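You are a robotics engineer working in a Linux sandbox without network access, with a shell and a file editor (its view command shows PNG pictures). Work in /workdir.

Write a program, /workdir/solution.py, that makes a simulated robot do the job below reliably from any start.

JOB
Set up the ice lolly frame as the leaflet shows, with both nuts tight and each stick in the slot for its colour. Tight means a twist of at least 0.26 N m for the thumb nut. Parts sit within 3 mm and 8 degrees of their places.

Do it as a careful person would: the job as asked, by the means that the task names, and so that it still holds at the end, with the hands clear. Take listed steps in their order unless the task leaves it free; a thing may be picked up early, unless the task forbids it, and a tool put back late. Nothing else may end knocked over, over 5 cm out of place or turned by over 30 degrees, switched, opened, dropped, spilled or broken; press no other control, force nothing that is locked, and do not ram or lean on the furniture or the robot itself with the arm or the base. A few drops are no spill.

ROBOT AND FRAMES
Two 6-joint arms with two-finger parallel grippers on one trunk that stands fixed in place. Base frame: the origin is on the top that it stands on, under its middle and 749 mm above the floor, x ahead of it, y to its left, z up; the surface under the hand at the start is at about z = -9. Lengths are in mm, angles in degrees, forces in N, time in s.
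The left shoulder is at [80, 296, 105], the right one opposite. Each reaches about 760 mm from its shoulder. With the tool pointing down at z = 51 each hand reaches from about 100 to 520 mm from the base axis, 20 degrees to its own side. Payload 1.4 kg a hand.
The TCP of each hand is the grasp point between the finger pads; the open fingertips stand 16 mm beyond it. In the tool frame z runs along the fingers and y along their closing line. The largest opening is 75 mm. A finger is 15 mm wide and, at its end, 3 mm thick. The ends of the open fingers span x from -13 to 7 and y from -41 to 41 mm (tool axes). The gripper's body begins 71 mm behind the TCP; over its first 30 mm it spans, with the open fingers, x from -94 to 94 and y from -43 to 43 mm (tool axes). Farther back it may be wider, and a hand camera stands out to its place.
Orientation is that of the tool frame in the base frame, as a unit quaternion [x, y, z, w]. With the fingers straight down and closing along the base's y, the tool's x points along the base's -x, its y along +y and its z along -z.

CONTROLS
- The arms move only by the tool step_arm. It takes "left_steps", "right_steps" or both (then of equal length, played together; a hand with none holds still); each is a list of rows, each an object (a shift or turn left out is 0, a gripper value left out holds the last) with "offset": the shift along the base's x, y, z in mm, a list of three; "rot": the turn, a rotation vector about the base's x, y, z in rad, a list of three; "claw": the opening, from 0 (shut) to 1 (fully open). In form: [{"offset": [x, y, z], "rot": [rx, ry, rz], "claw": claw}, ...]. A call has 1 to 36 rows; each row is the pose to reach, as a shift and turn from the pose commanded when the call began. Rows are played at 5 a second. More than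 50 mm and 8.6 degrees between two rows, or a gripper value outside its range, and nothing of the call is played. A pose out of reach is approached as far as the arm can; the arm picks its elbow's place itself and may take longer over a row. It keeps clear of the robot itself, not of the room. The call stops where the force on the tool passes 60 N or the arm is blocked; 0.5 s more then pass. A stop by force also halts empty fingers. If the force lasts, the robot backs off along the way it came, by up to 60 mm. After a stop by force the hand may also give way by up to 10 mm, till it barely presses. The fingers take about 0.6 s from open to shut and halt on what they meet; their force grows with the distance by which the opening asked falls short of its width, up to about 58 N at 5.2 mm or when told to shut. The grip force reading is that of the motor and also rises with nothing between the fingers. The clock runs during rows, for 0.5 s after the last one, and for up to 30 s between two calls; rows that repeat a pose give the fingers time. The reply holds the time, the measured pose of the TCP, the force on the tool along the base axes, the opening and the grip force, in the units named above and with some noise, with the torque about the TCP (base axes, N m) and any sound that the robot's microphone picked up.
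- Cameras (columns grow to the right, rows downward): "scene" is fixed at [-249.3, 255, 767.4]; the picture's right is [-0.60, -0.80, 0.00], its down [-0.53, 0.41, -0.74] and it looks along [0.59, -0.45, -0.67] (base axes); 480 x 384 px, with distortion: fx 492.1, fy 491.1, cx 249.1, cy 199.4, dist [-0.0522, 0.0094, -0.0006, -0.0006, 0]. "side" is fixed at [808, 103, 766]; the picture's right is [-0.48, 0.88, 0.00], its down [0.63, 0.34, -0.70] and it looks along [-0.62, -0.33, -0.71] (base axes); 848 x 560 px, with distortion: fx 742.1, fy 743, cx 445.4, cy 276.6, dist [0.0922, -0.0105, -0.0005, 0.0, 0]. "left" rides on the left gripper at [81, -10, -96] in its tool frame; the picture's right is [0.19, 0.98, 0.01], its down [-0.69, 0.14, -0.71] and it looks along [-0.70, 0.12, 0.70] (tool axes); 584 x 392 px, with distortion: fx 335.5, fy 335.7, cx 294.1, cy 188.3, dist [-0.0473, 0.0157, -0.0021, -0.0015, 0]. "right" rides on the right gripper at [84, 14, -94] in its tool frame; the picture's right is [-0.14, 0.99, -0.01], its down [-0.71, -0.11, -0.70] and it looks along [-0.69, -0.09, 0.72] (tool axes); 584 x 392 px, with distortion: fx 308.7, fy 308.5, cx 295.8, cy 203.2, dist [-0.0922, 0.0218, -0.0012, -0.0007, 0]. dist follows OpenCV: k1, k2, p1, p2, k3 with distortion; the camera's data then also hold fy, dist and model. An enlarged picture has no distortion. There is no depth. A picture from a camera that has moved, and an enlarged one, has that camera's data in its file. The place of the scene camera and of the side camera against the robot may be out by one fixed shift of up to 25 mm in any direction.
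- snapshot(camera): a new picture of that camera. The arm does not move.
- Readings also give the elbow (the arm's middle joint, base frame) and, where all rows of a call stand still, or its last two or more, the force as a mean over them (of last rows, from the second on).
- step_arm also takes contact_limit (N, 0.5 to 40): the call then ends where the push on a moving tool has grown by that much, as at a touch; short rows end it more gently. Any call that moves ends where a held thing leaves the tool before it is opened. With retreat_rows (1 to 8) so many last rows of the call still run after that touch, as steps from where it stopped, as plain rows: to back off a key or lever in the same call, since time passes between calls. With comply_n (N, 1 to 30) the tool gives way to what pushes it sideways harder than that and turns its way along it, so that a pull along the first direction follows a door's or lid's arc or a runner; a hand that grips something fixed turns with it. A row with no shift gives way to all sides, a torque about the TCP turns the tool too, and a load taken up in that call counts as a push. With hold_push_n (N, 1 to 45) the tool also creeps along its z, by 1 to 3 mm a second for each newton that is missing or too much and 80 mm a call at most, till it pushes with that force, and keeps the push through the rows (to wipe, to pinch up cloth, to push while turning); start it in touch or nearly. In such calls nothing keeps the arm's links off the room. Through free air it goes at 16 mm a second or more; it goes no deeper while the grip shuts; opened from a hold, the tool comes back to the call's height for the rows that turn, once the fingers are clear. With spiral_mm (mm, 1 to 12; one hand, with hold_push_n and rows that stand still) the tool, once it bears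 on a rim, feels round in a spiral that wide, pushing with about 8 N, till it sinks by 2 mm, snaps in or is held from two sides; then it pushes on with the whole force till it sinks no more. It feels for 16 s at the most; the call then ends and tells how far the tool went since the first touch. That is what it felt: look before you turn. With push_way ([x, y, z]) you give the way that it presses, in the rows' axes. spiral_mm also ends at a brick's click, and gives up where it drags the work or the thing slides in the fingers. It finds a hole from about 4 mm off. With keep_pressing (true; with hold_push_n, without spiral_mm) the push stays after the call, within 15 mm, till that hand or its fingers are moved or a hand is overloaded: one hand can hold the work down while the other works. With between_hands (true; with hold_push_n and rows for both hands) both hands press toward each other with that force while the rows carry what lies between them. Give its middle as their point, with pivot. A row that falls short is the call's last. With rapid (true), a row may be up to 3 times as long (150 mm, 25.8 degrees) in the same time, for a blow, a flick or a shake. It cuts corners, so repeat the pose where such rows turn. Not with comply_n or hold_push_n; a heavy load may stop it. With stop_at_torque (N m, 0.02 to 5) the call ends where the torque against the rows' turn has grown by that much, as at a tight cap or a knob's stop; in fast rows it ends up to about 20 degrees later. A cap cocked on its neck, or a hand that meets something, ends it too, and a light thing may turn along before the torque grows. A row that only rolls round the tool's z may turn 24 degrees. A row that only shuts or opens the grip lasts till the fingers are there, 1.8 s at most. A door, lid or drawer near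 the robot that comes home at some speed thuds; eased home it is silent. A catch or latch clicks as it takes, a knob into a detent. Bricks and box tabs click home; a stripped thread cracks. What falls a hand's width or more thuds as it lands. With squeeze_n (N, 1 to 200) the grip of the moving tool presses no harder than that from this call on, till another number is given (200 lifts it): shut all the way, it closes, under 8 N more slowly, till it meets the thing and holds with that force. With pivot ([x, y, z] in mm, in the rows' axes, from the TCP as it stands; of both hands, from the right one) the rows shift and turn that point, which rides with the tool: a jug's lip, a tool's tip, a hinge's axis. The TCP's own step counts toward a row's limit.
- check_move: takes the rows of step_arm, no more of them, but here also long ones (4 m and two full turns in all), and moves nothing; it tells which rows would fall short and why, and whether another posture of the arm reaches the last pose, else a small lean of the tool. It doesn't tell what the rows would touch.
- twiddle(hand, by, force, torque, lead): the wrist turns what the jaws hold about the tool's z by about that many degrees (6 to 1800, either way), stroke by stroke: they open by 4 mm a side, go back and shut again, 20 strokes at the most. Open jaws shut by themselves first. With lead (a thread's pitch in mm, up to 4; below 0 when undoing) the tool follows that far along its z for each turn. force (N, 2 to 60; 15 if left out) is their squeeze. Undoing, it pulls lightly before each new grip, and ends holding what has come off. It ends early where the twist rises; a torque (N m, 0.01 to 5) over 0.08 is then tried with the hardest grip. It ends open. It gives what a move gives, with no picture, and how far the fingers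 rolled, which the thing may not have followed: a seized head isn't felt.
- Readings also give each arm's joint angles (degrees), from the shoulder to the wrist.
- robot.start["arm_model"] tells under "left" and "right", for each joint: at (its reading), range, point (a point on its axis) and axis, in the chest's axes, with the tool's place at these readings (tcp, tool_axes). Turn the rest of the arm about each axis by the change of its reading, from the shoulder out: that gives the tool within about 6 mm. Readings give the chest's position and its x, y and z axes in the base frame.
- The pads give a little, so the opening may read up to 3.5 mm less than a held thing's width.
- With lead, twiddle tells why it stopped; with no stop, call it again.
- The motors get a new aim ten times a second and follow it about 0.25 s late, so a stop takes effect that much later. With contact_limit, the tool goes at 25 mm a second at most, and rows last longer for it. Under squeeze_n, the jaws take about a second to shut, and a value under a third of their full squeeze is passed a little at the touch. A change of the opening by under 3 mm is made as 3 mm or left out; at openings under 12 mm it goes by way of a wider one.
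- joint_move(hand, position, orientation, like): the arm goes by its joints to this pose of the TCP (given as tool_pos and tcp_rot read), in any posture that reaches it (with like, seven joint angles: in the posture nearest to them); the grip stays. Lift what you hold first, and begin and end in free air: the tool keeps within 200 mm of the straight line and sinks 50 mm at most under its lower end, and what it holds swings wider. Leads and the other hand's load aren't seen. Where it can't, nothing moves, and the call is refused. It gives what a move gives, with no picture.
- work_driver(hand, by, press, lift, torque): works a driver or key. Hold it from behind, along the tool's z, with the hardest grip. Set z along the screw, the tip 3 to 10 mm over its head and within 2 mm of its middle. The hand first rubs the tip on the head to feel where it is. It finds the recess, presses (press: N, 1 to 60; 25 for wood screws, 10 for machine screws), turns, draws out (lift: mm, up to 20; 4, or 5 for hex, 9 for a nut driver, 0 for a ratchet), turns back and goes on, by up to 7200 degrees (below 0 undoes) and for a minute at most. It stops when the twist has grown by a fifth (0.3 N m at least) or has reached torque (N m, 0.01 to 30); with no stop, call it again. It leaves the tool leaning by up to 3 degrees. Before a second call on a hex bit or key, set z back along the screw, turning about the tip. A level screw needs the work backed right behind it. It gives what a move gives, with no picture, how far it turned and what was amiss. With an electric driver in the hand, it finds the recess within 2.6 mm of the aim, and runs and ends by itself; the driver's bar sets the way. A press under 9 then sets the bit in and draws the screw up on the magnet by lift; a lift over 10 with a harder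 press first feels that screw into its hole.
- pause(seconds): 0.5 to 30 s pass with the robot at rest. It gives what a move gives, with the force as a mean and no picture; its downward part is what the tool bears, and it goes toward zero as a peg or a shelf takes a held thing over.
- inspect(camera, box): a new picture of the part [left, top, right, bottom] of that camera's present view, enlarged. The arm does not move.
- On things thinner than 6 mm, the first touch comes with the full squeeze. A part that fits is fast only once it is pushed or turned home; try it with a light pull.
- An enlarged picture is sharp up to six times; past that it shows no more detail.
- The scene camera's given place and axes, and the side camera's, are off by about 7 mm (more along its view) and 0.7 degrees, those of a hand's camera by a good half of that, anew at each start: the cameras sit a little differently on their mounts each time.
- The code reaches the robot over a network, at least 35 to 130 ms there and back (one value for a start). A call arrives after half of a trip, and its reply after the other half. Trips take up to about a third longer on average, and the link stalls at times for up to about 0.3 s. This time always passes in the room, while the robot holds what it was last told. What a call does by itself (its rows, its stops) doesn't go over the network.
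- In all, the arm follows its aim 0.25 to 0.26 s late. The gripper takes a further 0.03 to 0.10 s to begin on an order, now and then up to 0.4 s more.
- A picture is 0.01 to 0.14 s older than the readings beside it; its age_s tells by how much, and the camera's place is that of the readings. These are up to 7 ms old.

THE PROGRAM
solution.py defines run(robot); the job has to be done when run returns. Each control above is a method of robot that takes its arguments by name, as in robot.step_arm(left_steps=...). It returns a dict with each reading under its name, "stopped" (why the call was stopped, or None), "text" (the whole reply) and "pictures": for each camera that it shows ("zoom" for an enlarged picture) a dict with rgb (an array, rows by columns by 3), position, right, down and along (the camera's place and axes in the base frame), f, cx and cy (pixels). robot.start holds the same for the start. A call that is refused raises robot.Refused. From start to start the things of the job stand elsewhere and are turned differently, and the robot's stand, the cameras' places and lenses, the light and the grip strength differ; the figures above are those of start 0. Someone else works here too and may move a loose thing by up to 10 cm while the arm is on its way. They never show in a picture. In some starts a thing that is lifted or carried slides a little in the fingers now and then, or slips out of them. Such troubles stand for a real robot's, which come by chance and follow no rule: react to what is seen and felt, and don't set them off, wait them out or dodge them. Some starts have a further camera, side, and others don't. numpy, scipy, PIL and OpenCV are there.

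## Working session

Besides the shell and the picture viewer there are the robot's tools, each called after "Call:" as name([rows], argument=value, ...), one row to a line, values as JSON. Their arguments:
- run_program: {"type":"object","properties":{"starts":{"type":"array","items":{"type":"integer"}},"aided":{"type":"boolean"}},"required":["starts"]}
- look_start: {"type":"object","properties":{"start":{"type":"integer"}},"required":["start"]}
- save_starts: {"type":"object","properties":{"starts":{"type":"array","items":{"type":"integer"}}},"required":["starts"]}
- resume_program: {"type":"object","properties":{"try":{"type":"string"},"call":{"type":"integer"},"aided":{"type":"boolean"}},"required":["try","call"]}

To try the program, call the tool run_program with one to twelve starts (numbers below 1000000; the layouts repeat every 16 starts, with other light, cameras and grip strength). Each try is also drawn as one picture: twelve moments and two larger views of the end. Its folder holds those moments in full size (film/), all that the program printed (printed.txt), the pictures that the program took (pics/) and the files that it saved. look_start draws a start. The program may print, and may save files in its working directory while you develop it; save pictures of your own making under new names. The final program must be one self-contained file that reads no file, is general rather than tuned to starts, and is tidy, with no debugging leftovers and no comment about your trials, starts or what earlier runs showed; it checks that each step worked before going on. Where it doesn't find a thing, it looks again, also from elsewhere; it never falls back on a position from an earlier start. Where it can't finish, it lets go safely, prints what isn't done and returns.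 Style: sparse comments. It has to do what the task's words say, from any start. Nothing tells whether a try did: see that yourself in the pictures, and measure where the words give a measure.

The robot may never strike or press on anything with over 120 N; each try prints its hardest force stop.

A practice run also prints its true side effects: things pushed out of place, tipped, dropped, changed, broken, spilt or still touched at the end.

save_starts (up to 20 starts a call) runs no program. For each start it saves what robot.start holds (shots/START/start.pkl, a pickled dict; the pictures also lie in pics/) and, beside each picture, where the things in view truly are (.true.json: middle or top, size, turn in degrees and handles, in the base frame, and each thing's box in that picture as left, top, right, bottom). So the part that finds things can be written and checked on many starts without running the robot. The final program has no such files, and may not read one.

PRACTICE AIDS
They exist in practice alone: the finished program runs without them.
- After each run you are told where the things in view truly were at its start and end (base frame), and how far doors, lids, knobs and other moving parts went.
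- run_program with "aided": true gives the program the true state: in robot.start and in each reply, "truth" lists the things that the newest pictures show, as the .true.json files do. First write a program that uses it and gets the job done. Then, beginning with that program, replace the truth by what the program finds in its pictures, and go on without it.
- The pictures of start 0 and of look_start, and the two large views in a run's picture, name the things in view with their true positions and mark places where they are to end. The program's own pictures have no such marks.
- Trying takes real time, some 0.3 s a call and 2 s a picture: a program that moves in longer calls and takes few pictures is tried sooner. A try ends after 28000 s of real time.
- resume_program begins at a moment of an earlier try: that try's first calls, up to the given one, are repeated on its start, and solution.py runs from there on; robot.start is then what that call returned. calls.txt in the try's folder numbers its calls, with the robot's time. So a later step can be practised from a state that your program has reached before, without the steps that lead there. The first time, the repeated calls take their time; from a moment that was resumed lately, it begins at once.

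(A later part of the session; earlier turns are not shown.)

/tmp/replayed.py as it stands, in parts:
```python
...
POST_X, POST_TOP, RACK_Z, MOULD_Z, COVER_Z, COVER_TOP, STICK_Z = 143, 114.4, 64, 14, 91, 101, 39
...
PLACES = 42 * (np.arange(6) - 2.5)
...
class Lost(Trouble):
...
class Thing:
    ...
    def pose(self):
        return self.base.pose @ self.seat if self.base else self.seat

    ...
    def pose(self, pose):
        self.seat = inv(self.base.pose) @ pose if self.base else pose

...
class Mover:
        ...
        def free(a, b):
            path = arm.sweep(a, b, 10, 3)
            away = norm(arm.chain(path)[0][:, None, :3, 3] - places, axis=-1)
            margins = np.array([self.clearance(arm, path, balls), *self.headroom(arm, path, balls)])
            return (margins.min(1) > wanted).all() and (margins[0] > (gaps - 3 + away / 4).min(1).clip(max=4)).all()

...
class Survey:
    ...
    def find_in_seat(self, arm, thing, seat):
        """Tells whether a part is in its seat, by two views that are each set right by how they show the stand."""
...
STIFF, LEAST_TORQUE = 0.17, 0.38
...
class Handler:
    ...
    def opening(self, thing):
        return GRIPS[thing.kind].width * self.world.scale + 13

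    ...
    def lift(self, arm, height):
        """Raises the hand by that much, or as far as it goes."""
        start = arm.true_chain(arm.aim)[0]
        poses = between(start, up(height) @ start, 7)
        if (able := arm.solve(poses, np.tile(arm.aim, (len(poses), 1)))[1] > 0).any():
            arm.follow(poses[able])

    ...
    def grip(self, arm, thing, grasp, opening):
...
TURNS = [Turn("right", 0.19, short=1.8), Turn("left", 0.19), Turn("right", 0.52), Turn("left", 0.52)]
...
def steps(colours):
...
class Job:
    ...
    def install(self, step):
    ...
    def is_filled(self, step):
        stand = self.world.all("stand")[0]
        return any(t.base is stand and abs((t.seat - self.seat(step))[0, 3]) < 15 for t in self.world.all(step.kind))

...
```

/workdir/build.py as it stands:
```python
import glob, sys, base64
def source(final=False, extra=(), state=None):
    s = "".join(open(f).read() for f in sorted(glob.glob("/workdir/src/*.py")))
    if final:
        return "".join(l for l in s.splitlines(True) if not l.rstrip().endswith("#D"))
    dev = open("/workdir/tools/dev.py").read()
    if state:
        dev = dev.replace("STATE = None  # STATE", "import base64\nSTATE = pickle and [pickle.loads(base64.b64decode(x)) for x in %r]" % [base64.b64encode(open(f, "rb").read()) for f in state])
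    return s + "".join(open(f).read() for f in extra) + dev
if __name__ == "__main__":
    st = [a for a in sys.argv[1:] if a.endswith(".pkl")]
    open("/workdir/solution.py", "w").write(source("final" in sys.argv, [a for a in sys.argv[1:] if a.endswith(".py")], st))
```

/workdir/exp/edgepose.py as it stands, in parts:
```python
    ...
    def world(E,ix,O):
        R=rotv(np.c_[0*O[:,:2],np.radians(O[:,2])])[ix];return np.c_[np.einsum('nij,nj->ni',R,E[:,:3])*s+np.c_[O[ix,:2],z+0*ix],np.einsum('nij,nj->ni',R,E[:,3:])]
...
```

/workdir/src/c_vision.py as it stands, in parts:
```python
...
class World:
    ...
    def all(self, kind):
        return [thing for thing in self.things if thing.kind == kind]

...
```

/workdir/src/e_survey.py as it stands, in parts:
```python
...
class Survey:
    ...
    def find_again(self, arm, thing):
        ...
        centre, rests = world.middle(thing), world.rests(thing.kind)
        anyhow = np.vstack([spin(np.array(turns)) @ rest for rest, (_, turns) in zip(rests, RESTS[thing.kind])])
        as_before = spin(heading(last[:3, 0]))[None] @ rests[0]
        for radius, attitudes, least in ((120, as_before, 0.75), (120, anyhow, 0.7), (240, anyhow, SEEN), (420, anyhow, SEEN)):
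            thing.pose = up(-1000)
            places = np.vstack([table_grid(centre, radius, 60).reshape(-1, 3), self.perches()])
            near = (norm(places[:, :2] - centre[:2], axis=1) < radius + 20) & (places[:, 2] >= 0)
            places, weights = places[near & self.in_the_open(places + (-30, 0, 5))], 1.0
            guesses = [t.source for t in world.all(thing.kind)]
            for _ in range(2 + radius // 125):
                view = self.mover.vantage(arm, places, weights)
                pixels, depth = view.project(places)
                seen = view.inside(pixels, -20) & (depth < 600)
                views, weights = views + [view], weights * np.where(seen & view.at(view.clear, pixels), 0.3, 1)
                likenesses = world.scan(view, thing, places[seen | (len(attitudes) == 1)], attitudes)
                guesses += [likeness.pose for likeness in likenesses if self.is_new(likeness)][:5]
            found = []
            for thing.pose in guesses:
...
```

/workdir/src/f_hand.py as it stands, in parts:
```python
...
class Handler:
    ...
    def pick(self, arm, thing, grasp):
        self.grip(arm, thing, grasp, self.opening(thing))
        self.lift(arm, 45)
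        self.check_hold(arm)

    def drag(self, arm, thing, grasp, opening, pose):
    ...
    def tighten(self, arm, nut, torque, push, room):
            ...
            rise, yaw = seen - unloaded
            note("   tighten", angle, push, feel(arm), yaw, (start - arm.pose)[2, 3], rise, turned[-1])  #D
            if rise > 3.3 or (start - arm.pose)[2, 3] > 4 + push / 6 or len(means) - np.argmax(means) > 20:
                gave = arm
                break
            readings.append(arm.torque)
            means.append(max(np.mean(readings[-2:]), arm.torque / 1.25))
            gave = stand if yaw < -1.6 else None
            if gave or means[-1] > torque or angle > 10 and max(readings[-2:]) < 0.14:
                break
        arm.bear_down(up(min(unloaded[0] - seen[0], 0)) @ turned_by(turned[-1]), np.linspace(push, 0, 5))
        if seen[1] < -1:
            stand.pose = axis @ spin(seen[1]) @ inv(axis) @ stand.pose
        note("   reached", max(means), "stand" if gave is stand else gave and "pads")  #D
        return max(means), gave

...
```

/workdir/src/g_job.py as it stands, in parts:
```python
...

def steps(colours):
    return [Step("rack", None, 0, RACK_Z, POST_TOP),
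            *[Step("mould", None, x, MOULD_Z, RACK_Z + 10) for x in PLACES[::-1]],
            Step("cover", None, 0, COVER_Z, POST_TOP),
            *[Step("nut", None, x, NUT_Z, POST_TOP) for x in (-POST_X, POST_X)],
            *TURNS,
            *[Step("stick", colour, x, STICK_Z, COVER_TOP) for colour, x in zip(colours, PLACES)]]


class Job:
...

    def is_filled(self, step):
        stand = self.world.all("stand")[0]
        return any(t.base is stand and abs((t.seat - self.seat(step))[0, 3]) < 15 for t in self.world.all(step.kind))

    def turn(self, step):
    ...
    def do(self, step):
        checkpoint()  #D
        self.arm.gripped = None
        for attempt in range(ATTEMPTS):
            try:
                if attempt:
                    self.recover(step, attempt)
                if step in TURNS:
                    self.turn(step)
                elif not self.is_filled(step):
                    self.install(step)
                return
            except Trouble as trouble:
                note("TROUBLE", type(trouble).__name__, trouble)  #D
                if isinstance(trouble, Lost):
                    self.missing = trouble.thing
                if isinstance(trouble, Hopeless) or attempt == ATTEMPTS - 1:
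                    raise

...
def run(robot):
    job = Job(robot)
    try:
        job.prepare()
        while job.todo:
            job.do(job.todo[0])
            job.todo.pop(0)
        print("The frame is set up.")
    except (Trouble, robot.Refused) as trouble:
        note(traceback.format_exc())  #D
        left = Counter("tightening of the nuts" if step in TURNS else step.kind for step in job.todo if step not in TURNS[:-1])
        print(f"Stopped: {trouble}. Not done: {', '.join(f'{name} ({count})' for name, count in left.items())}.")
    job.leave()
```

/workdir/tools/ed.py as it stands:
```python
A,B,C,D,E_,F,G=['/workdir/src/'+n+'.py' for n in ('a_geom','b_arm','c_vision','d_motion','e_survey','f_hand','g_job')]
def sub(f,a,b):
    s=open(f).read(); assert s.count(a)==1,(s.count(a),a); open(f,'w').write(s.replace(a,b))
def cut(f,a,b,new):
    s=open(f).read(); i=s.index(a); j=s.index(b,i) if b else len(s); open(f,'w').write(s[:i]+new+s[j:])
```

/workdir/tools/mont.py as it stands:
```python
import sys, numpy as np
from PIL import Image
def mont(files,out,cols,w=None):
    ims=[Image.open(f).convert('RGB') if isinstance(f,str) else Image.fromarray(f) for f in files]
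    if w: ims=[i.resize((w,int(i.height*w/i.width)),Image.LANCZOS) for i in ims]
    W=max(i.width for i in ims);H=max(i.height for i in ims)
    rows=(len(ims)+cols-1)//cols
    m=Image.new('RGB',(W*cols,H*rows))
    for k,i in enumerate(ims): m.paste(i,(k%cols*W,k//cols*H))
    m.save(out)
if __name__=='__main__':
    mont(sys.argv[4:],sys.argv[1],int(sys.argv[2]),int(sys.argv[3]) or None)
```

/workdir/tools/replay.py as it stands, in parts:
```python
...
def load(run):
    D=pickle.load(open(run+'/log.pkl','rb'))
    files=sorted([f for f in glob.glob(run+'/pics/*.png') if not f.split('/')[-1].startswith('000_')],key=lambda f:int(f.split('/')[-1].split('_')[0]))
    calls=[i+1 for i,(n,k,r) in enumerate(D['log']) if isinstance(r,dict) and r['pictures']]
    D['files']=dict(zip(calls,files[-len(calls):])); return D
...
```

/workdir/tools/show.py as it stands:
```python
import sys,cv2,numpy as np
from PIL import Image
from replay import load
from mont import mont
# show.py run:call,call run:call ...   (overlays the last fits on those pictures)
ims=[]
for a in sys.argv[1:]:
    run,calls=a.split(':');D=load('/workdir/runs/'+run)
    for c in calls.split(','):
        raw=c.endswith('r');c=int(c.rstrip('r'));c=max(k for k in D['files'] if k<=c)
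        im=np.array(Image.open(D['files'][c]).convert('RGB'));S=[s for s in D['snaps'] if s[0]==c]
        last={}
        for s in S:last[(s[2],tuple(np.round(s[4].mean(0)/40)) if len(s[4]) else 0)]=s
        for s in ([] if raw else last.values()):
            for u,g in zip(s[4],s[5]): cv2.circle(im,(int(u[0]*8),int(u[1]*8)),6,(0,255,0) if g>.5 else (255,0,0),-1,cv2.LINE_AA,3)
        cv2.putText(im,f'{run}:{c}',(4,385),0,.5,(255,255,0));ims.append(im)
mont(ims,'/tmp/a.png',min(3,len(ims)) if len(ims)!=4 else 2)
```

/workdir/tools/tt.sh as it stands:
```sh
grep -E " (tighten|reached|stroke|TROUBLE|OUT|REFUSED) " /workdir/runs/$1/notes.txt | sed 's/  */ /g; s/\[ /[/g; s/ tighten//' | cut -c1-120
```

```bash
cd /workdir && export OMP_NUM_THREADS=1 && bash tools/tt.sh 051_start353 | awk '($1>=735 && $1<=776) || ($1>=1073 && $1<=1144)' | sed 's/\[//; s/\]//' | awk '{ if ($2=="stroke"||$2=="reached") print $1,$2,$3,$4,$6; else print $1,$2,"push",$3,"fz",$6,"tz",$9,"yaw",$10,"sink",$11,"rise",$12,"turn",$13}'; python3 - <<'E'
import sys; sys.path.append('tools')
from replay import *
D=load('/workdir/runs/051_start353')
for a,b in ((735,777),(1073,1146)):
  print([(i+1,r['right_gripper_width'],round(r['right_grasp_force']),[t['yaw'] for t in r['truth'] if t['name']=='thumb nut']) for i,(n,k,r) in enumerate(D['log']) if a<=i+1<=b and n=='step_arm'][::2])
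E
python3 tools/show.py 051_start353:760r,766r,774r,1079r,1090r,1101r
```

```text
735 stroke -0.08 -0.80 25.20
740 1.50 push 20 fz 25.9 tz 0.12 yaw -0.21 sink 5.53 rise 0.57 turn 0.24
742 3.00 push 20 fz 22.6 tz 0.32 yaw -0.26 sink 5.25 rise 0.74 turn 0.75
744 4.50 push 20 fz 23.9 tz 0.32 yaw -0.35 sink 5.56 rise 1.17 turn 2.22
746 6.00 push 20 fz 23.2 tz 0.21 yaw -0.27 sink 5.24 rise 1.54 turn 4.05
748 7.50 push 20 fz 22.7 tz 0.21 yaw -0.31 sink 5.43 rise 2.00 turn 5.81
750 9.00 push 20 fz 23.3 tz 0.12 yaw -0.29 sink 6.03 rise 2.16 turn 7.89
752 10.50 push 20 fz 21.6 tz 0.11 yaw -0.13 sink 5.95 rise 2.78 turn 9.49
753 reached 0.32 None 
758 stroke -0.09 -1.09 25.20
763 1.50 push 20 fz 23.8 tz 0.16 yaw -0.24 sink 6.18 rise 0.68 turn 0.10
765 3.00 push 20 fz 23. tz 0.31 yaw -0.34 sink 5.94 rise 0.57 turn 0.97
767 4.50 push 20 fz 23.6 tz 0.29 yaw -0.44 sink 5.90 rise 0.25 turn 2.24
769 6.00 push 20 fz 22.6 tz 0.24 yaw -0.23 sink 5.37 rise 0.57 turn 3.87
771 7.50 push 20 fz 22.6 tz 0.2 yaw -0.26 sink 5.49 rise 1.24 turn 6.12
773 9.00 push 20 fz 21.8 tz 0.12 yaw -0.22 sink 5.59 rise 1.80 turn 8.09
775 10.50 push 20 fz 21.9 tz 0.07 yaw -0.21 sink 5.18 rise 1.94 turn 9.13
776 reached 0.30 None 
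1073 stroke -0.42 -1.07 25.20
1078 1.50 push 20 fz 23.4 tz 0.13 yaw -0.19 sink 5.95 rise 0.27 turn 0.23
1080 3.00 push 20 fz 22.9 tz 0.27 yaw -0.30 sink 6.44 rise 0.47 turn 1.27
1082 4.50 push 20 fz 24.4 tz 0.2 yaw -0.30 sink 6.09 rise 0.94 turn 2.70
1084 6.00 push 20 fz 23.6 tz 0.16 yaw -0.35 sink 5.26 rise 1.10 turn 4.73
1086 7.50 push 20 fz 23.2 tz 0.15 yaw -0.44 sink 5.67 rise 1.34 turn 6.43
1088 9.00 push 20 fz 24.6 tz 0.14 yaw -0.35 sink 5.90 rise 1.66 turn 8.31
1090 10.50 push 20 fz 23.4 tz 0.11 yaw -0.16 sink 5.51 rise 2.40 turn 9.84
1092 12.00 push 20 fz 23.4 tz 0.18 yaw -0.16 sink 5.53 rise 2.71 turn 10.96
1094 13.50 push 20 fz 22. tz 0.21 yaw -0.21 sink 5.75 rise 2.67 turn 12.29
1096 15.00 push 20 fz 21.1 tz 0.28 yaw -0.32 sink 5.36 rise 2.80 turn 13.36
1098 16.50 push 20 fz 21. tz 0.37 yaw -0.33 sink 5.66 rise 2.95 turn 14.35
1100 18.00 push 20 fz 20.9 tz 0.35 yaw -0.20 sink 5.66 rise 3.11 turn 15.51
1102 19.50 push 20 fz 20. tz 0.45 yaw -0.15 sink 5.78 rise 3.49 turn 16.52
1103 reached 0.36 pads 
1108 stroke -0.30 -1.48 25.20
1113 1.50 push 12 fz 18.5 tz 0.11 yaw -0.02 sink 2.89 rise 0.53 turn 0.29
1115 3.00 push 12 fz 18.9 tz 0.25 yaw -0.20 sink 2.02 rise 0.52 turn 0.91
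1117 4.50 push 12 fz 15.8 tz 0.34 yaw -0.31 sink 2.24 rise 0.37 turn 1.86
1119 6.00 push 12 fz 16.2 tz 0.3 yaw -0.07 sink 2.33 rise 0.90 turn 3.55
1121 7.50 push 12 fz 17.3 tz 0.22 yaw -0.21 sink 2.56 rise 0.60 turn 5.75
1123 9.00 push 12 fz 16.6 tz 0.15 yaw -0.23 sink 2.84 rise 1.01 turn 7.41
1125 10.50 push 12 fz 15.6 tz 0.18 yaw -0.15 sink 3.05 rise 1.31 turn 9.09
1127 12.00 push 12 fz 13. tz 0.12 yaw -0.15 sink 3.07 rise 1.66 turn 10.64
1129 13.50 push 12 fz 15. tz 0.19 yaw -0.09 sink 3.30 rise 1.75 turn 11.72
1131 15.00 push 12 fz 16.9 tz 0.31 yaw 0.02 sink 3.31 rise 2.08 turn 13.12
1133 16.50 push 12 fz 15.9 tz 0.3 yaw -0.00 sink 3.47 rise 2.21 turn 13.94
1135 18.00 push 12 fz 17.1 tz 0.39 yaw 0.24 sink 3.66 rise 2.64 turn 15.46
1137 19.50 push 12 fz 11.8 tz 0.41 yaw 0.42 sink 3.68 rise 2.81 turn 16.58
1139 21.00 push 12 fz 12.8 tz 0.51 yaw 0.53 sink 3.88 rise 2.98 turn 17.61
1141 22.50 push 12 fz 13.1 tz 0.51 yaw 0.34 sink 3.79 rise 3.27 turn 18.59
1143 24.00 push 12 fz 12.2 tz 0.56 yaw 0.48 sink 3.94 rise 3.33 turn 19.97
1144 reached 0.51 pads 
[(735, 25.2, 17, [121.0]), (738, 24.8, 58, [121.0]), (741, 24.8, 58, [121.0]), (745, 24.8, 57, [121.0]), (749, 24.8, 57, [121.0]), (753, 24.4, 56, [121.0]), (755, 39.6, 0, [121.0]), (758, 25.2, 17, [121.0]), (761, 24.8, 59, [121.0]), (764, 24.8, 59, [121.0]), (768, 24.8, 59, [121.0]), (772, 24.4, 58, [121.0]), (776, 24.4, 57, [121.0])]
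[(1073, 25.2, 17, [122.0]), (1076, 24.8, 60, [122.0]), (1079, 24.8, 60, [122.0]), (1083, 24.8, 59, [122.0]), (1087, 24.4, 58, [122.0]), (1091, 24.4, 57, [122.0]), (1095, 24.4, 56, [122.0]), (1099, 24.4, 57, [122.0]), (1103, 24.4, 56, [122.0]), (1105, 39.2, 0, [122.0]), (1108, 25.2, 18, [122.0]), (1111, 24.8, 58, [122.0]), (1114, 24.8, 59, [122.0]), (1118, 24.8, 58, [122.0]), (1122, 24.4, 57, [122.0]), (1126, 24.4, 57, [122.0]), (1130, 24.4, 55, [122.0]), (1134, 24.4, 54, [122.0]), (1138, 24.4, 56, [122.0]), (1142, 24.4, 56, [121.0]), (1145, 39.2, 0, [121.0])]
```

View /tmp/a.png

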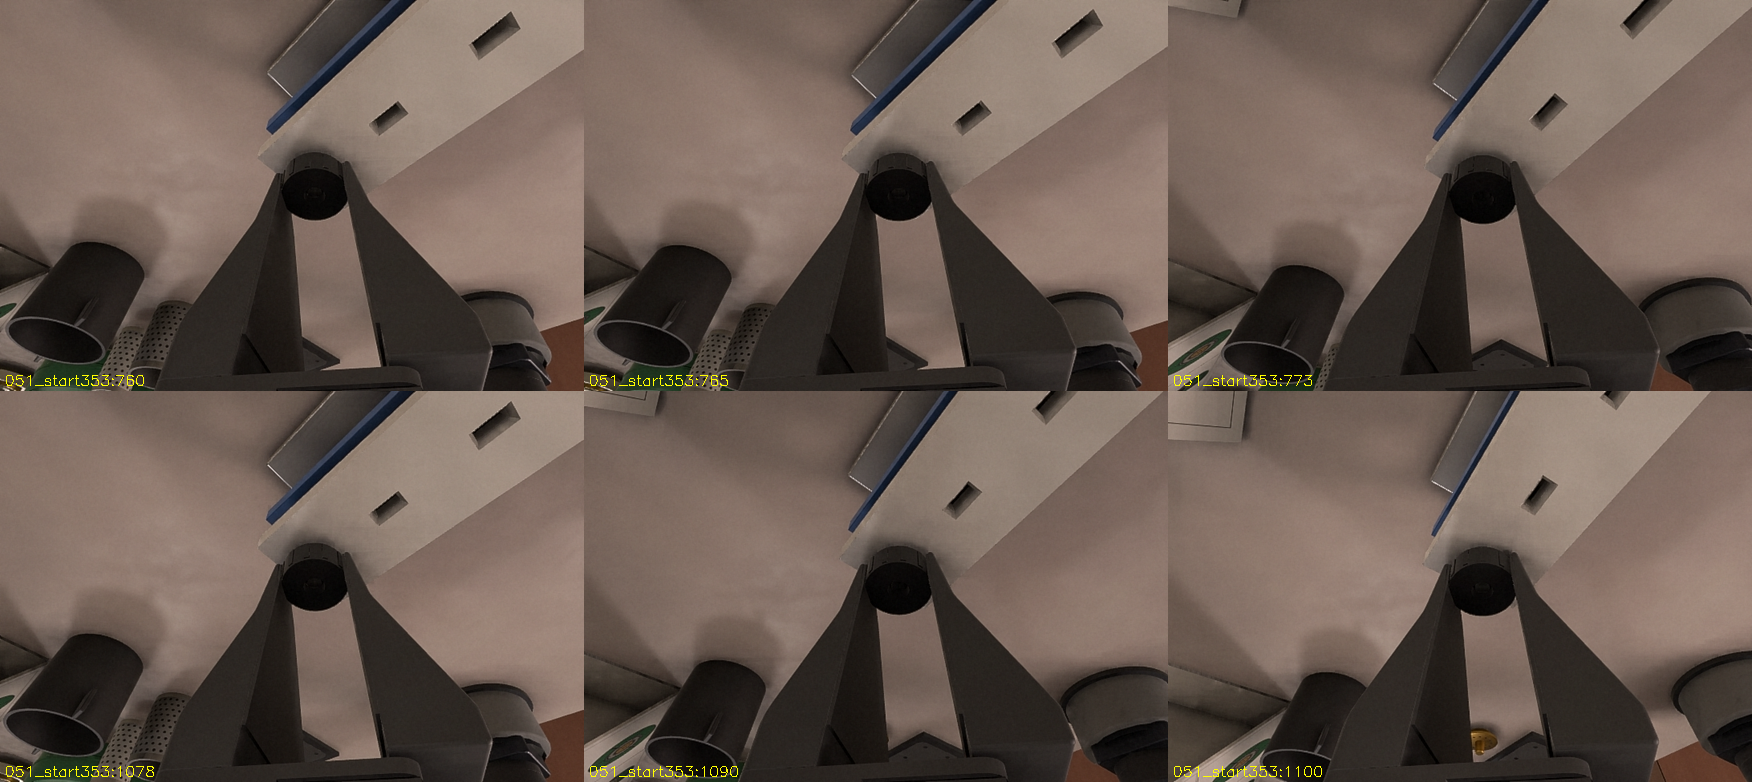

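```bash
cd /workdir && export OMP_NUM_THREADS=1 && python3 - <<'E'
import sys; sys.path.append('tools')
from ed import *
sub(F,'''            if gave or means[-1] > torque or angle > 10 and max(readings[-2:]) < 0.14:
''','''            # The torque also dips where the pads slip over a rib, so only a nut that was never stiff counts as free.
            if gave or means[-1] > torque or angle > 10 and max(readings[-2:]) < 0.14 and max(means) < STIFF:
''')
sub(F,'''        self.grip(arm, thing, grasp, self.opening(thing))
        self.lift(arm, 45)
''','''        self.grip(arm, thing, grasp, self.opening(thing))
        in_cover = thing.kind == "stick" and abs(thing.pose[2, 3] - STICK_Z) < 10
        self.lift(arm, 75 if in_cover else 45)
''')
sub(E_,'''            guesses = [t.source for t in world.all(thing.kind)]
''','''            guesses = [last] + [t.source for t in world.all(thing.kind)]
''')
sub(G,'''def steps(colours):
''','''def steps(colours):
    """The sticks come twice: when all are in, each is looked at once more."""
''')
sub(G,'''zip(colours, PLACES)]]''','''zip(colours, PLACES)] * 2]''')
sub(G,'''    def is_filled(self, step):
        stand = self.world.all("stand")[0]
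        return any(t.base is stand and abs((t.seat - self.seat(step))[0, 3]) < 15 for t in self.world.all(step.kind))
''','''    def occupant(self, step):
        stand, seat = self.world.all("stand")[0], self.seat(step)
        return next((t for t in self.world.all(step.kind) if t.base is stand and abs((t.seat - seat)[0, 3]) < 15), None)
''')
sub(G,'''                elif not self.is_filled(step):
                    self.install(step)
''','''                elif not (thing := self.occupant(step)):
                    self.install(step)
                elif not (attempt or self.survey.find_in_seat(self.arm, thing, self.seat(step))):
                    raise Lost(thing)
''')
sub(G,'''        left = Counter("tightening of the nuts" if step in TURNS else step.kind for step in job.todo if step not in TURNS[:-1])
''','''        left = Counter("tightening of the nuts" if step in TURNS else step.kind
                       for step in dict.fromkeys(job.todo) if step not in TURNS[:-1])
''')
import pickle
S=pickle.load(open('runs/051_start320/state_729.pkl','rb')); print(S['left'],S['order'])
S['left']=7; S['order']='green yellow red red yellow green'.split(); pickle.dump(S,open('/tmp/s320.pkl','wb'))
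E
python3 build.py /tmp/s320.pkl
```

```text
1 ['green']
```

Call:
resume_program(try="051_start320", call=729, aided=true)

```text
start 320: the program ran to its end; ended at 1370 s after 76 calls; force stops 3, the hardest at 103 N; side effects: lolly stick1 is still touched; picture: runs/052_start320/film.png
truly, at the start (base frame, mm): mould stand middle [349.0, -218.0, 46.0], turned -89.0 degrees; mould rack middle [203.0, -227.0, -4.0], turned -84.0 degrees; slotted cover middle [434.0, -215.0, -4.0], turned -90.0 degrees; lolly mould middle [214.0, -19.0, 28.0], turned -81.0 degrees; green stick middle [303.0, -448.0, 45.0], turned -87.0 degrees; lolly mould middle [349.0, 108.0, 28.0], turned -114.0 degrees; yellow stick middle [368.0, -445.0, 45.0], turned -87.0 degrees; lolly mould middle [285.0, -28.0, 28.0], turned -116.0 degrees; red stick middle [237.0, -452.0, 45.0], turned -87.0 degrees; lolly mould middle [205.0, 52.0, 28.0], turned -73.0 degrees; red stick middle [270.0, -450.0, 45.0], turned -87.0 degrees; lolly mould middle [444.0, -14.0, 28.0], turned -90.0 degrees; yellow stick middle [401.0, -443.0, 45.0], turned -87.0 degrees; lolly mould middle [394.0, 45.0, 28.0], turned -108.0 degrees; green stick middle [335.0, -446.0, 45.0], turned -87.0 degrees; thumb nut middle [378.0, -523.0, -1.0], turned -75.0 degrees
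truly, at the end (base frame, mm): mould stand middle [276.0, -246.0, 50.0], turned 9.0 degrees; mould rack middle [277.0, -245.0, 61.0], turned 9.0 degrees; slotted cover middle [274.0, -240.0, 87.0], turned 9.0 degrees; lolly mould middle [377.0, -229.0, 45.0], turned 12.0 degrees; green stick middle [186.0, -256.0, 80.0], turned 10.0 degrees; lolly mould middle [179.0, -263.0, 46.0], turned -11.0 degrees; yellow stick middle [334.0, -231.0, 80.0], turned 9.0 degrees; lolly mould middle [337.0, -237.0, 46.0], turned -12.0 degrees; red stick middle [294.0, -238.0, 80.0], turned 9.0 degrees; lolly mould middle [297.0, -243.0, 46.0], turned 27.0 degrees; red stick middle [254.0, -244.0, 80.0], turned 9.0 degrees; lolly mould middle [218.0, -257.0, 46.0], turned 6.0 degrees; yellow stick middle [215.0, -250.0, 80.0], turned 9.0 degrees; lolly mould middle [257.0, -250.0, 46.0], turned -1.0 degrees; green stick middle [374.0, -225.0, 80.0], turned 9.0 degrees; thumb nut middle [412.0, -216.0, 100.0], turned 52.0 degrees
Stopped: the right arm fell short. Not done: stick (6).
The right arm is not parked: the right arm was stopped in row 5 (right hand): the force on the tool passed its limit at 103 N (the readings are from after the stop); the commanded pose is now the measured one.
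```

```bash
cd /workdir && r=$(ls -d runs/* | tail -1); echo $r; grep -v -E "CHECKPOINT|settle" $r/notes.txt | awk '$1>=20' | sed 's/  */ /g' | cut -c1-135 | head -70
```

```text
runs/052_start320
20 hold green stick 13.00 [0.96 0.93 0.92] [ 0.24 -1.04 0.59 -0.23 -0.06 0.03] 
25 hold green stick 12.60 [0.95 0.85 0.84] [ 0.17 -0.02 0.5 -0.25 0.02 -0.13] 
25 entered [ 0.15 0.46 -13.11 0.15 0.46 -13.11] [ 3.1 -1.2 2.8 -0.02 0.08 -0.01]
26 down [-0.12 -0.13 -0.72 0.04 0.16 -0.04] [ 2. 0.2 2. -0.01 0.09 0.03]
29 seated 0.96 [ 1.08 -0.61 -1.21 -0.03 0.35 -0.2 ]
29 TRUE green stick [343.0, -317.0, 77.0] -92.00 tilt 0 [29.0, 126.0] off [ 2.8 3.1 -8.2] stand [([346.0, -218.0, 46.0], -91.0)]
35 seated 0.33 [-4.12 1.96 -0.61 0.7 -0.18 0.36]
35 TRUE green stick [348.0, -127.0, 77.0] -92.00 tilt 1 [28.0, 125.0] off [ 6.6 -12.6 -8.8] stand [([346.0, -218.0, 46.0], -91.0)]
35 TROUBLE Lost the green stick is not where it should be
42 again green stick 120 7 [0.76]
48 close 0.86 [ 343.04 -129.38 34.83 0.77 0.13 87.89]
48 TRUE green stick [348.0, -127.0, 77.0] -92.00 tilt 1 [28.0, 125.0] off [ 4.4 2.8 -6.2] stand [([346.0, -218.0, 46.0], -91.0)]
48 STEP Step(kind='stick', colour='green', x=np.float64(-105.0), z=39, entry=101) [0.0, 0.04]
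48 pick green stick right [ 343.04 -129.38 34.83 0.77 0.13 87.89] tilt 52.00
50 sight green stick 0.98 [ 1.35 -1.96 2.11 -0.48 -0.53 -0.07]
52 sight green stick 0.94 [-0.32 0.1 0.01 -0.1 0.06 -0.48]
54 sight green stick 0.78 [-0.64 0.69 -0.51 0.11 0.66 -0.28]
55 shut 13.00 [ 0.6 -0.26 0.4 -0.65 0.01 0.46] [ 0.09 -1.33 0.04 0.09 -0.13 -0.04]
57 hold green stick 13.70 [0.47 0.35 0.28] [2.06 0.8 1.17 1.23 0.02 0.25] 
58 short [ 43.1 -10.73 113.48 38.25 118.3 37.06] [ 43.04 -11.12 112.59 35.94 122.82 32.91] t: 1329.1
left_tool_pos: [180.6, 443.3, 270.3]
left_tcp_rot: [-0.404, 0.864, 0.126, 0.274]
left_ft_force: [0.1, -0.7, -0.7]
left_ft_torque: [-0.01, 0.03, 0.01]
left_gripper_width: 0.0
left_grasp_force
58 TROUBLE Trouble the right arm fell short
60 OUT OF REACH [255.6 -66.57 210.33]
60 short [42.19 3.38 82.85 88.29 90.66 98.91] [ 42.71 -0.98 91.79 83.95 80.66 110.6 ] t: 1336.4
left_tool_pos: [180.6, 443.2, 270.3]
left_tcp_rot: [-0.404, 0.864, 0.126, 0.274]
left_ft_force: [0.8, -0.5, 0.5]
left_ft_torque: [0.01, 0.0, -0.01]
left_gripper_width: 0.0
left_grasp_force: 
60 TROUBLE Trouble the right arm fell short
62 short [ 35.29 -14.71 99.5 68.53 88.69 78.23] [ 35.08 -15.42 99.35 62.41 89.21 78.11] t: 1341.1
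left_tool_pos: [180.6, 443.2, 270.3]
left_tcp_rot: [-0.404, 0.864, 0.126, 0.274]
left_ft_force: [0.1, 0.7, -0.5]
left_ft_torque: [0.01, -0.03, -0.01]
left_gripper_width: 0.0
left_grasp_force
62 TROUBLE Trouble the right arm fell short
64 short [-22.36 -18. 140.82 58.05 40.25 64.28] [-26.44 -8.32 142.16 65.66 62.18 53.71] t: 1346.6
left_tool_pos: [180.6, 443.2, 270.3]
left_tcp_rot: [-0.404, 0.864, 0.126, 0.274]
left_ft_force: [0.8, 0.0, 0.0]
left_ft_torque: [0.03, 0.0, -0.04]
left_gripper_width: 0.0
left_grasp_force: 4
64 TROUBLE Trouble the right arm fell short
67 stopped right stopped in row 9 (right hand): the force on the tool passed its limit at 74 N (the readings are from after the stop); 
67 TROUBLE Trouble the right arm was stopped in row 9 (right hand): the force on the tool passed its limit at 74 N (the readings are fr
70 stopped right stopped in row 8 (right hand): the force on the tool passed its limit at 71 N (the readings are from after the stop); 
70 TROUBLE Trouble the right arm was stopped in row 8 (right hand): the force on the tool passed its limit at 71 N (the readings are fr
73 short [-26.38 -8.81 141.94 76.57 50.22 54.2 ] [-26.44 -8.32 142.16 65.66 62.18 53.71] t: 1364.6
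left_tool_pos: [180.6, 443.2, 270.3]
left_tcp_rot: [-0.404, 0.864, 0.126, 0.274]
left_ft_force: [0.3, 0.0, -0.5]
left_ft_torque: [-0.01, -0.02, 0.01]
left_gripper_width: 0.0
left_grasp_force
73 TROUBLE Trouble the right arm fell short
73 Traceback (most recent call last):
 File "solution.py", line 2033, in run
 job.do(job.todo[0])
 ~~~~~~^^^^^^^^^^^^^
 File "solution.py", line 2000, in do
 self.recover(step, attempt)
```

```bash
cd /workdir && wc -l src/*.py && cat src/g_job.py
```

```text
   291 src/a_geom.py
   211 src/b_arm.py
   413 src/c_vision.py
   137 src/d_motion.py
   289 src/e_survey.py
   471 src/f_hand.py
   229 src/g_job.py
  2041 total


# ---------------------------------------------------------------- the job

# A part, its seat on the stand, and the height at which it enters that seat.
Step = namedtuple("Step", "kind colour x z entry")
Turn = namedtuple("Turn", "side torque short", defaults=[-np.inf])
# Torques in N m as read. One nut alone would tip the cover over the outer mould, so both get down before either is tight.
TURNS = [Turn("right", 0.19, short=1.8), Turn("left", 0.19), Turn("right", 0.52), Turn("left", 0.52)]
ATTEMPTS = 8
# Merits of a way to take a part, below which it is worth sliding it or laying it down elsewhere first.
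HANDY, AWKWARD = 0.2, 0.05


def steps(colours):
    """The sticks come twice: when all are in, each is looked at once more."""
    return [Step("rack", None, 0, RACK_Z, POST_TOP),
            *[Step("mould", None, x, MOULD_Z, RACK_Z + 10) for x in PLACES[::-1]],
            Step("cover", None, 0, COVER_Z, POST_TOP),
            *[Step("nut", None, x, NUT_Z, POST_TOP) for x in (-POST_X, POST_X)],
            *TURNS,
            *[Step("stick", colour, x, STICK_Z, COVER_TOP) for colour, x in zip(colours, PLACES)] * 2]


class Job:
    def __init__(self, robot):
        self.world, self.arms = World(), [Arm(robot, side) for side in ("left", "right")]
        self.mover = Mover(self.world, self.arms)
        self.survey, self.handler = Survey(self.world, self.mover), Handler(self.world, self.mover)
        self.arm, self.bench, self.missing, self.todo = self.arms[0], None, None, steps([None] * 6)
        DEBUG.update(world=self.world, arms=self.arms, mover=self.mover, job=self)  #D

    def prepare(self):
        if restore():  #D
            return  #D
        for arm in self.arms:
            self.mover.draw_back(arm)
        for tries_left in (2, 1, 0):
            try:
                self.arm = self.survey.explore()
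                report()  #D
                self.bench = self.world.all("rack")[0].pose
                self.todo = steps(self.survey.read_leaflet(self.arm))
                return
            except Trouble:
                note("TROUBLE", sys.exc_info()[1])  #D
                if not tries_left:
                    raise
                self.survey.forget()

    def use(self, arm):
        self.mover.make_way(arm)
        self.arm = arm
        if not arm.calibrated:
            self.survey.calibrate(arm)

    def favour(self, arm):
        return 1 if arm is self.arm else 0.15

    def seat(self, step):
        return frame(np.multiply((step.x, 0, step.z), self.world.scale))

    def benches(self, thing):
        """Free poses in which a part can be laid where the rack lay at first."""
        rests = self.world.rests(thing.kind)
        ways = [rests[0]] if thing.kind != "stick" else []
        if thing.kind in ("mould", "stick"):
            ways += list(spin(np.arange(0, 360, 45)) @ rests[thing.kind == "mould"])
        poses = np.array([self.bench @ frame((x, 0, 0)) @ way for x in (0, -110, 110) for way in ways])
        return poses[self.mover.gaps(carry(poses, self.mover.skin(thing)), 0, [thing]) > 5]

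    def fetch(self, step, target, rise):
        """Takes up the handiest loose part for a step, by way of the table if no single grasp will do."""
        handler = self.handler
        loose = [t for t in self.world.all(step.kind) if not t.base and t.colour == step.colour]
        for tries_left in (2, 1, 0):
            options = []
            for thing, arm in product(loose, self.arms):
                merit, *way = handler.plan(arm, thing, thing.pose, target, rise)
                nearness = 1.2 - norm(thing.pose[:3, 3] - arm.points[0]) / 1500
                options.append((merit * self.favour(arm) * nearness, arm, thing, *way))
            note("STEP", step, [round(float(o[0]), 2) for o in options])  #D
            merit, arm, thing, grasp, placing = max(options, key=first)
            if tries_left and merit < HANDY and step.kind in PLATES and self.drag(thing, target, rise, 1.5 * merit):
                continue
            if not (tries_left and merit < AWKWARD and any(self.relay(t, target, rise, 2 * merit) for t in loose)):
                break
        if not merit:
            raise Hopeless(f"the {thing} cannot be taken up where it lies")
        self.use(arm)
        if step.kind in PLATES:
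            handler.sight_posts(arm, up(rise) @ placing)
        handler.pick(arm, thing, grasp)

    def drag(self, thing, target, rise, least):
        """Slides a plate to where it is handier, if there is such a place."""
        handler = self.handler
        for arm in sorted(self.arms, key=self.favour, reverse=True):
            merit, *way = max((handler.plan_drag(arm, thing, *pinch, target, rise) for pinch in handler.pinches(thing)), key=first)
            if merit * self.favour(arm) > least:
                note("NUDGE", merit, untwist(inv(thing.pose) @ way[2]), way[0][:3, 3], way[1])  #D
                self.use(arm)
                handler.drag(arm, thing, *way)
                return True
        return False

    def relay(self, thing, target, rise, least):
        """Lays a part down where it is handier, if there is a way."""
        handler, options = self.handler, [(least, None, None, None)]
        benches = [(0.01 + max(handler.plan(arm, thing, pose, target, rise)[0] * self.favour(arm) for arm in self.arms), pose)
                   for pose in self.benches(thing)]
        for (onward, pose), arm in product(sorted(benches, key=first, reverse=True), self.arms):
            if min(onward, self.favour(arm)) > max(options, key=first)[0]:
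                merit, grasp, _ = handler.plan(arm, thing, thing.pose, pose, 45)
                options.append((min(onward, self.favour(arm)) * min(2 * merit, 1), arm, grasp, pose))
        merit, arm, grasp, pose = max(options, key=first)
        if arm:
            note("RELAY", merit, untwist(pose))  #D
            self.use(arm)
            handler.pick(arm, thing, grasp)
            handler.set_down(arm, [pose])
        return bool(arm)

    def install(self, step):
        handler, stand = self.handler, self.world.all("stand")[0]
        seat, entry = self.seat(step), (step.entry - step.z) * self.world.scale
        if not self.arm.held:
            self.fetch(step, stand.pose @ seat, entry + 10)
        arm, thing = self.arm, self.arm.held
        seat = handler.present(arm, seat, entry)
        handler.insert(arm, seat, entry)
        if step.kind == "nut":
            handler.start_thread(arm)
        handler.let_go(arm, stand)
        for skew in (5, 6, 7, 8):
            if not self.survey.is_seated([arm.look(self.world.corners(thing))], thing, seat):
                raise Lost(thing)
            if abs(untwist(inv(seat) @ thing.seat)[5]) < skew:
                return
            handler.drag(arm, thing, inv(arm.gripped), handler.opening(thing), stand.pose @ seat)
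        raise Hopeless(f"the {thing} stays askew in its seat")

    def occupant(self, step):
        stand, seat = self.world.all("stand")[0], self.seat(step)
        return next((t for t in self.world.all(step.kind) if t.base is stand and abs((t.seat - seat)[0, 3]) < 15), None)

    def turn(self, step):
        nut = (min if step.side == "left" else max)(self.world.all("nut"), key=lambda t: t.seat[0, 3])
        self.use(max(self.arms, key=lambda arm: self.handler.stroke(arm, nut)[0] ** 2 * self.favour(arm)))
        self.handler.screw(self.arm, nut, step.torque, step.short)
        if step is TURNS[-1]:
            self.survey.measure_stand(self.arm)

    def withdraw(self):
        arm = self.arm
        if not arm.held and arm.squeezing:
            arm.jaws(arm.width + 13)
        lowest = self.mover.headroom(arm, arm.q, self.mover.balls(arm, arm.width))[0]
        height = arm.pose[2, 3] + np.clip(170 - lowest, 1, 75 if arm.held else 45)
        self.handler.lift(arm, height - arm.pose[2, 3])
        if (rest := height - arm.pose[2, 3]) > 10:
            arm.run(arm.sweep(arm.aim, arm.aim - (0, rest / 6, 0, 0, 0, 0), 8))

    def put_back(self, arm):
        source, benches = arm.held.source, self.benches(arm.held)
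        self.handler.set_down(arm, [source, *benches] if lean(source) < 3 else [*benches, source])

    def recover(self, step, attempt):
        """Backs away and finds out how things stand."""
        arm, stand = self.arm, self.world.all("stand")[0]
        self.withdraw()
        if arm.held and (self.missing is arm.held or attempt % GRIPS[arm.held.kind].rounds == 0):
            self.missing = arm.held
            self.put_back(arm)
        handled, thing = arm.gripped is not None, self.missing
        if handled or thing is stand:
            self.survey.measure_stand(arm)
        if thing and thing is not stand and not (handled and self.survey.find_in_seat(arm, thing, self.seat(step))):
            self.survey.find_again(arm, thing)
        self.missing = None

    def do(self, step):
        checkpoint()  #D
        self.arm.gripped = None
        for attempt in range(ATTEMPTS):
            try:
                if attempt:
                    self.recover(step, attempt)
                if step in TURNS:
                    self.turn(step)
                elif not (thing := self.occupant(step)):
                    self.install(step)
                elif not (attempt or self.survey.find_in_seat(self.arm, thing, self.seat(step))):
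                    raise Lost(thing)
                return
            except Trouble as trouble:
                note("TROUBLE", type(trouble).__name__, trouble)  #D
                if isinstance(trouble, Lost):
                    self.missing = trouble.thing
                if isinstance(trouble, Hopeless) or attempt == ATTEMPTS - 1:
                    raise

    def leave(self):
        """Lays down what is held and takes the hands clear."""
        for arm in self.arms:
            try:
                if arm is self.arm and self.todo and arm.calibrated:
                    self.withdraw()
                if arm.held:
                    self.put_back(arm)
                self.mover.park(arm)
            except Trouble as trouble:
                print(f"The {arm.side} arm is not parked: {trouble}.")


def run(robot):
    job = Job(robot)
    try:
        job.prepare()
        while job.todo:
            job.do(job.todo[0])
            job.todo.pop(0)
        print("The frame is set up.")
    except (Trouble, robot.Refused) as trouble:
        note(traceback.format_exc())  #D
        left = Counter("tightening of the nuts" if step in TURNS else step.kind
                       for step in dict.fromkeys(job.todo) if step not in TURNS[:-1])
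        print(f"Stopped: {trouble}. Not done: {', '.join(f'{name} ({count})' for name, count in left.items())}.")
    job.leave()
```

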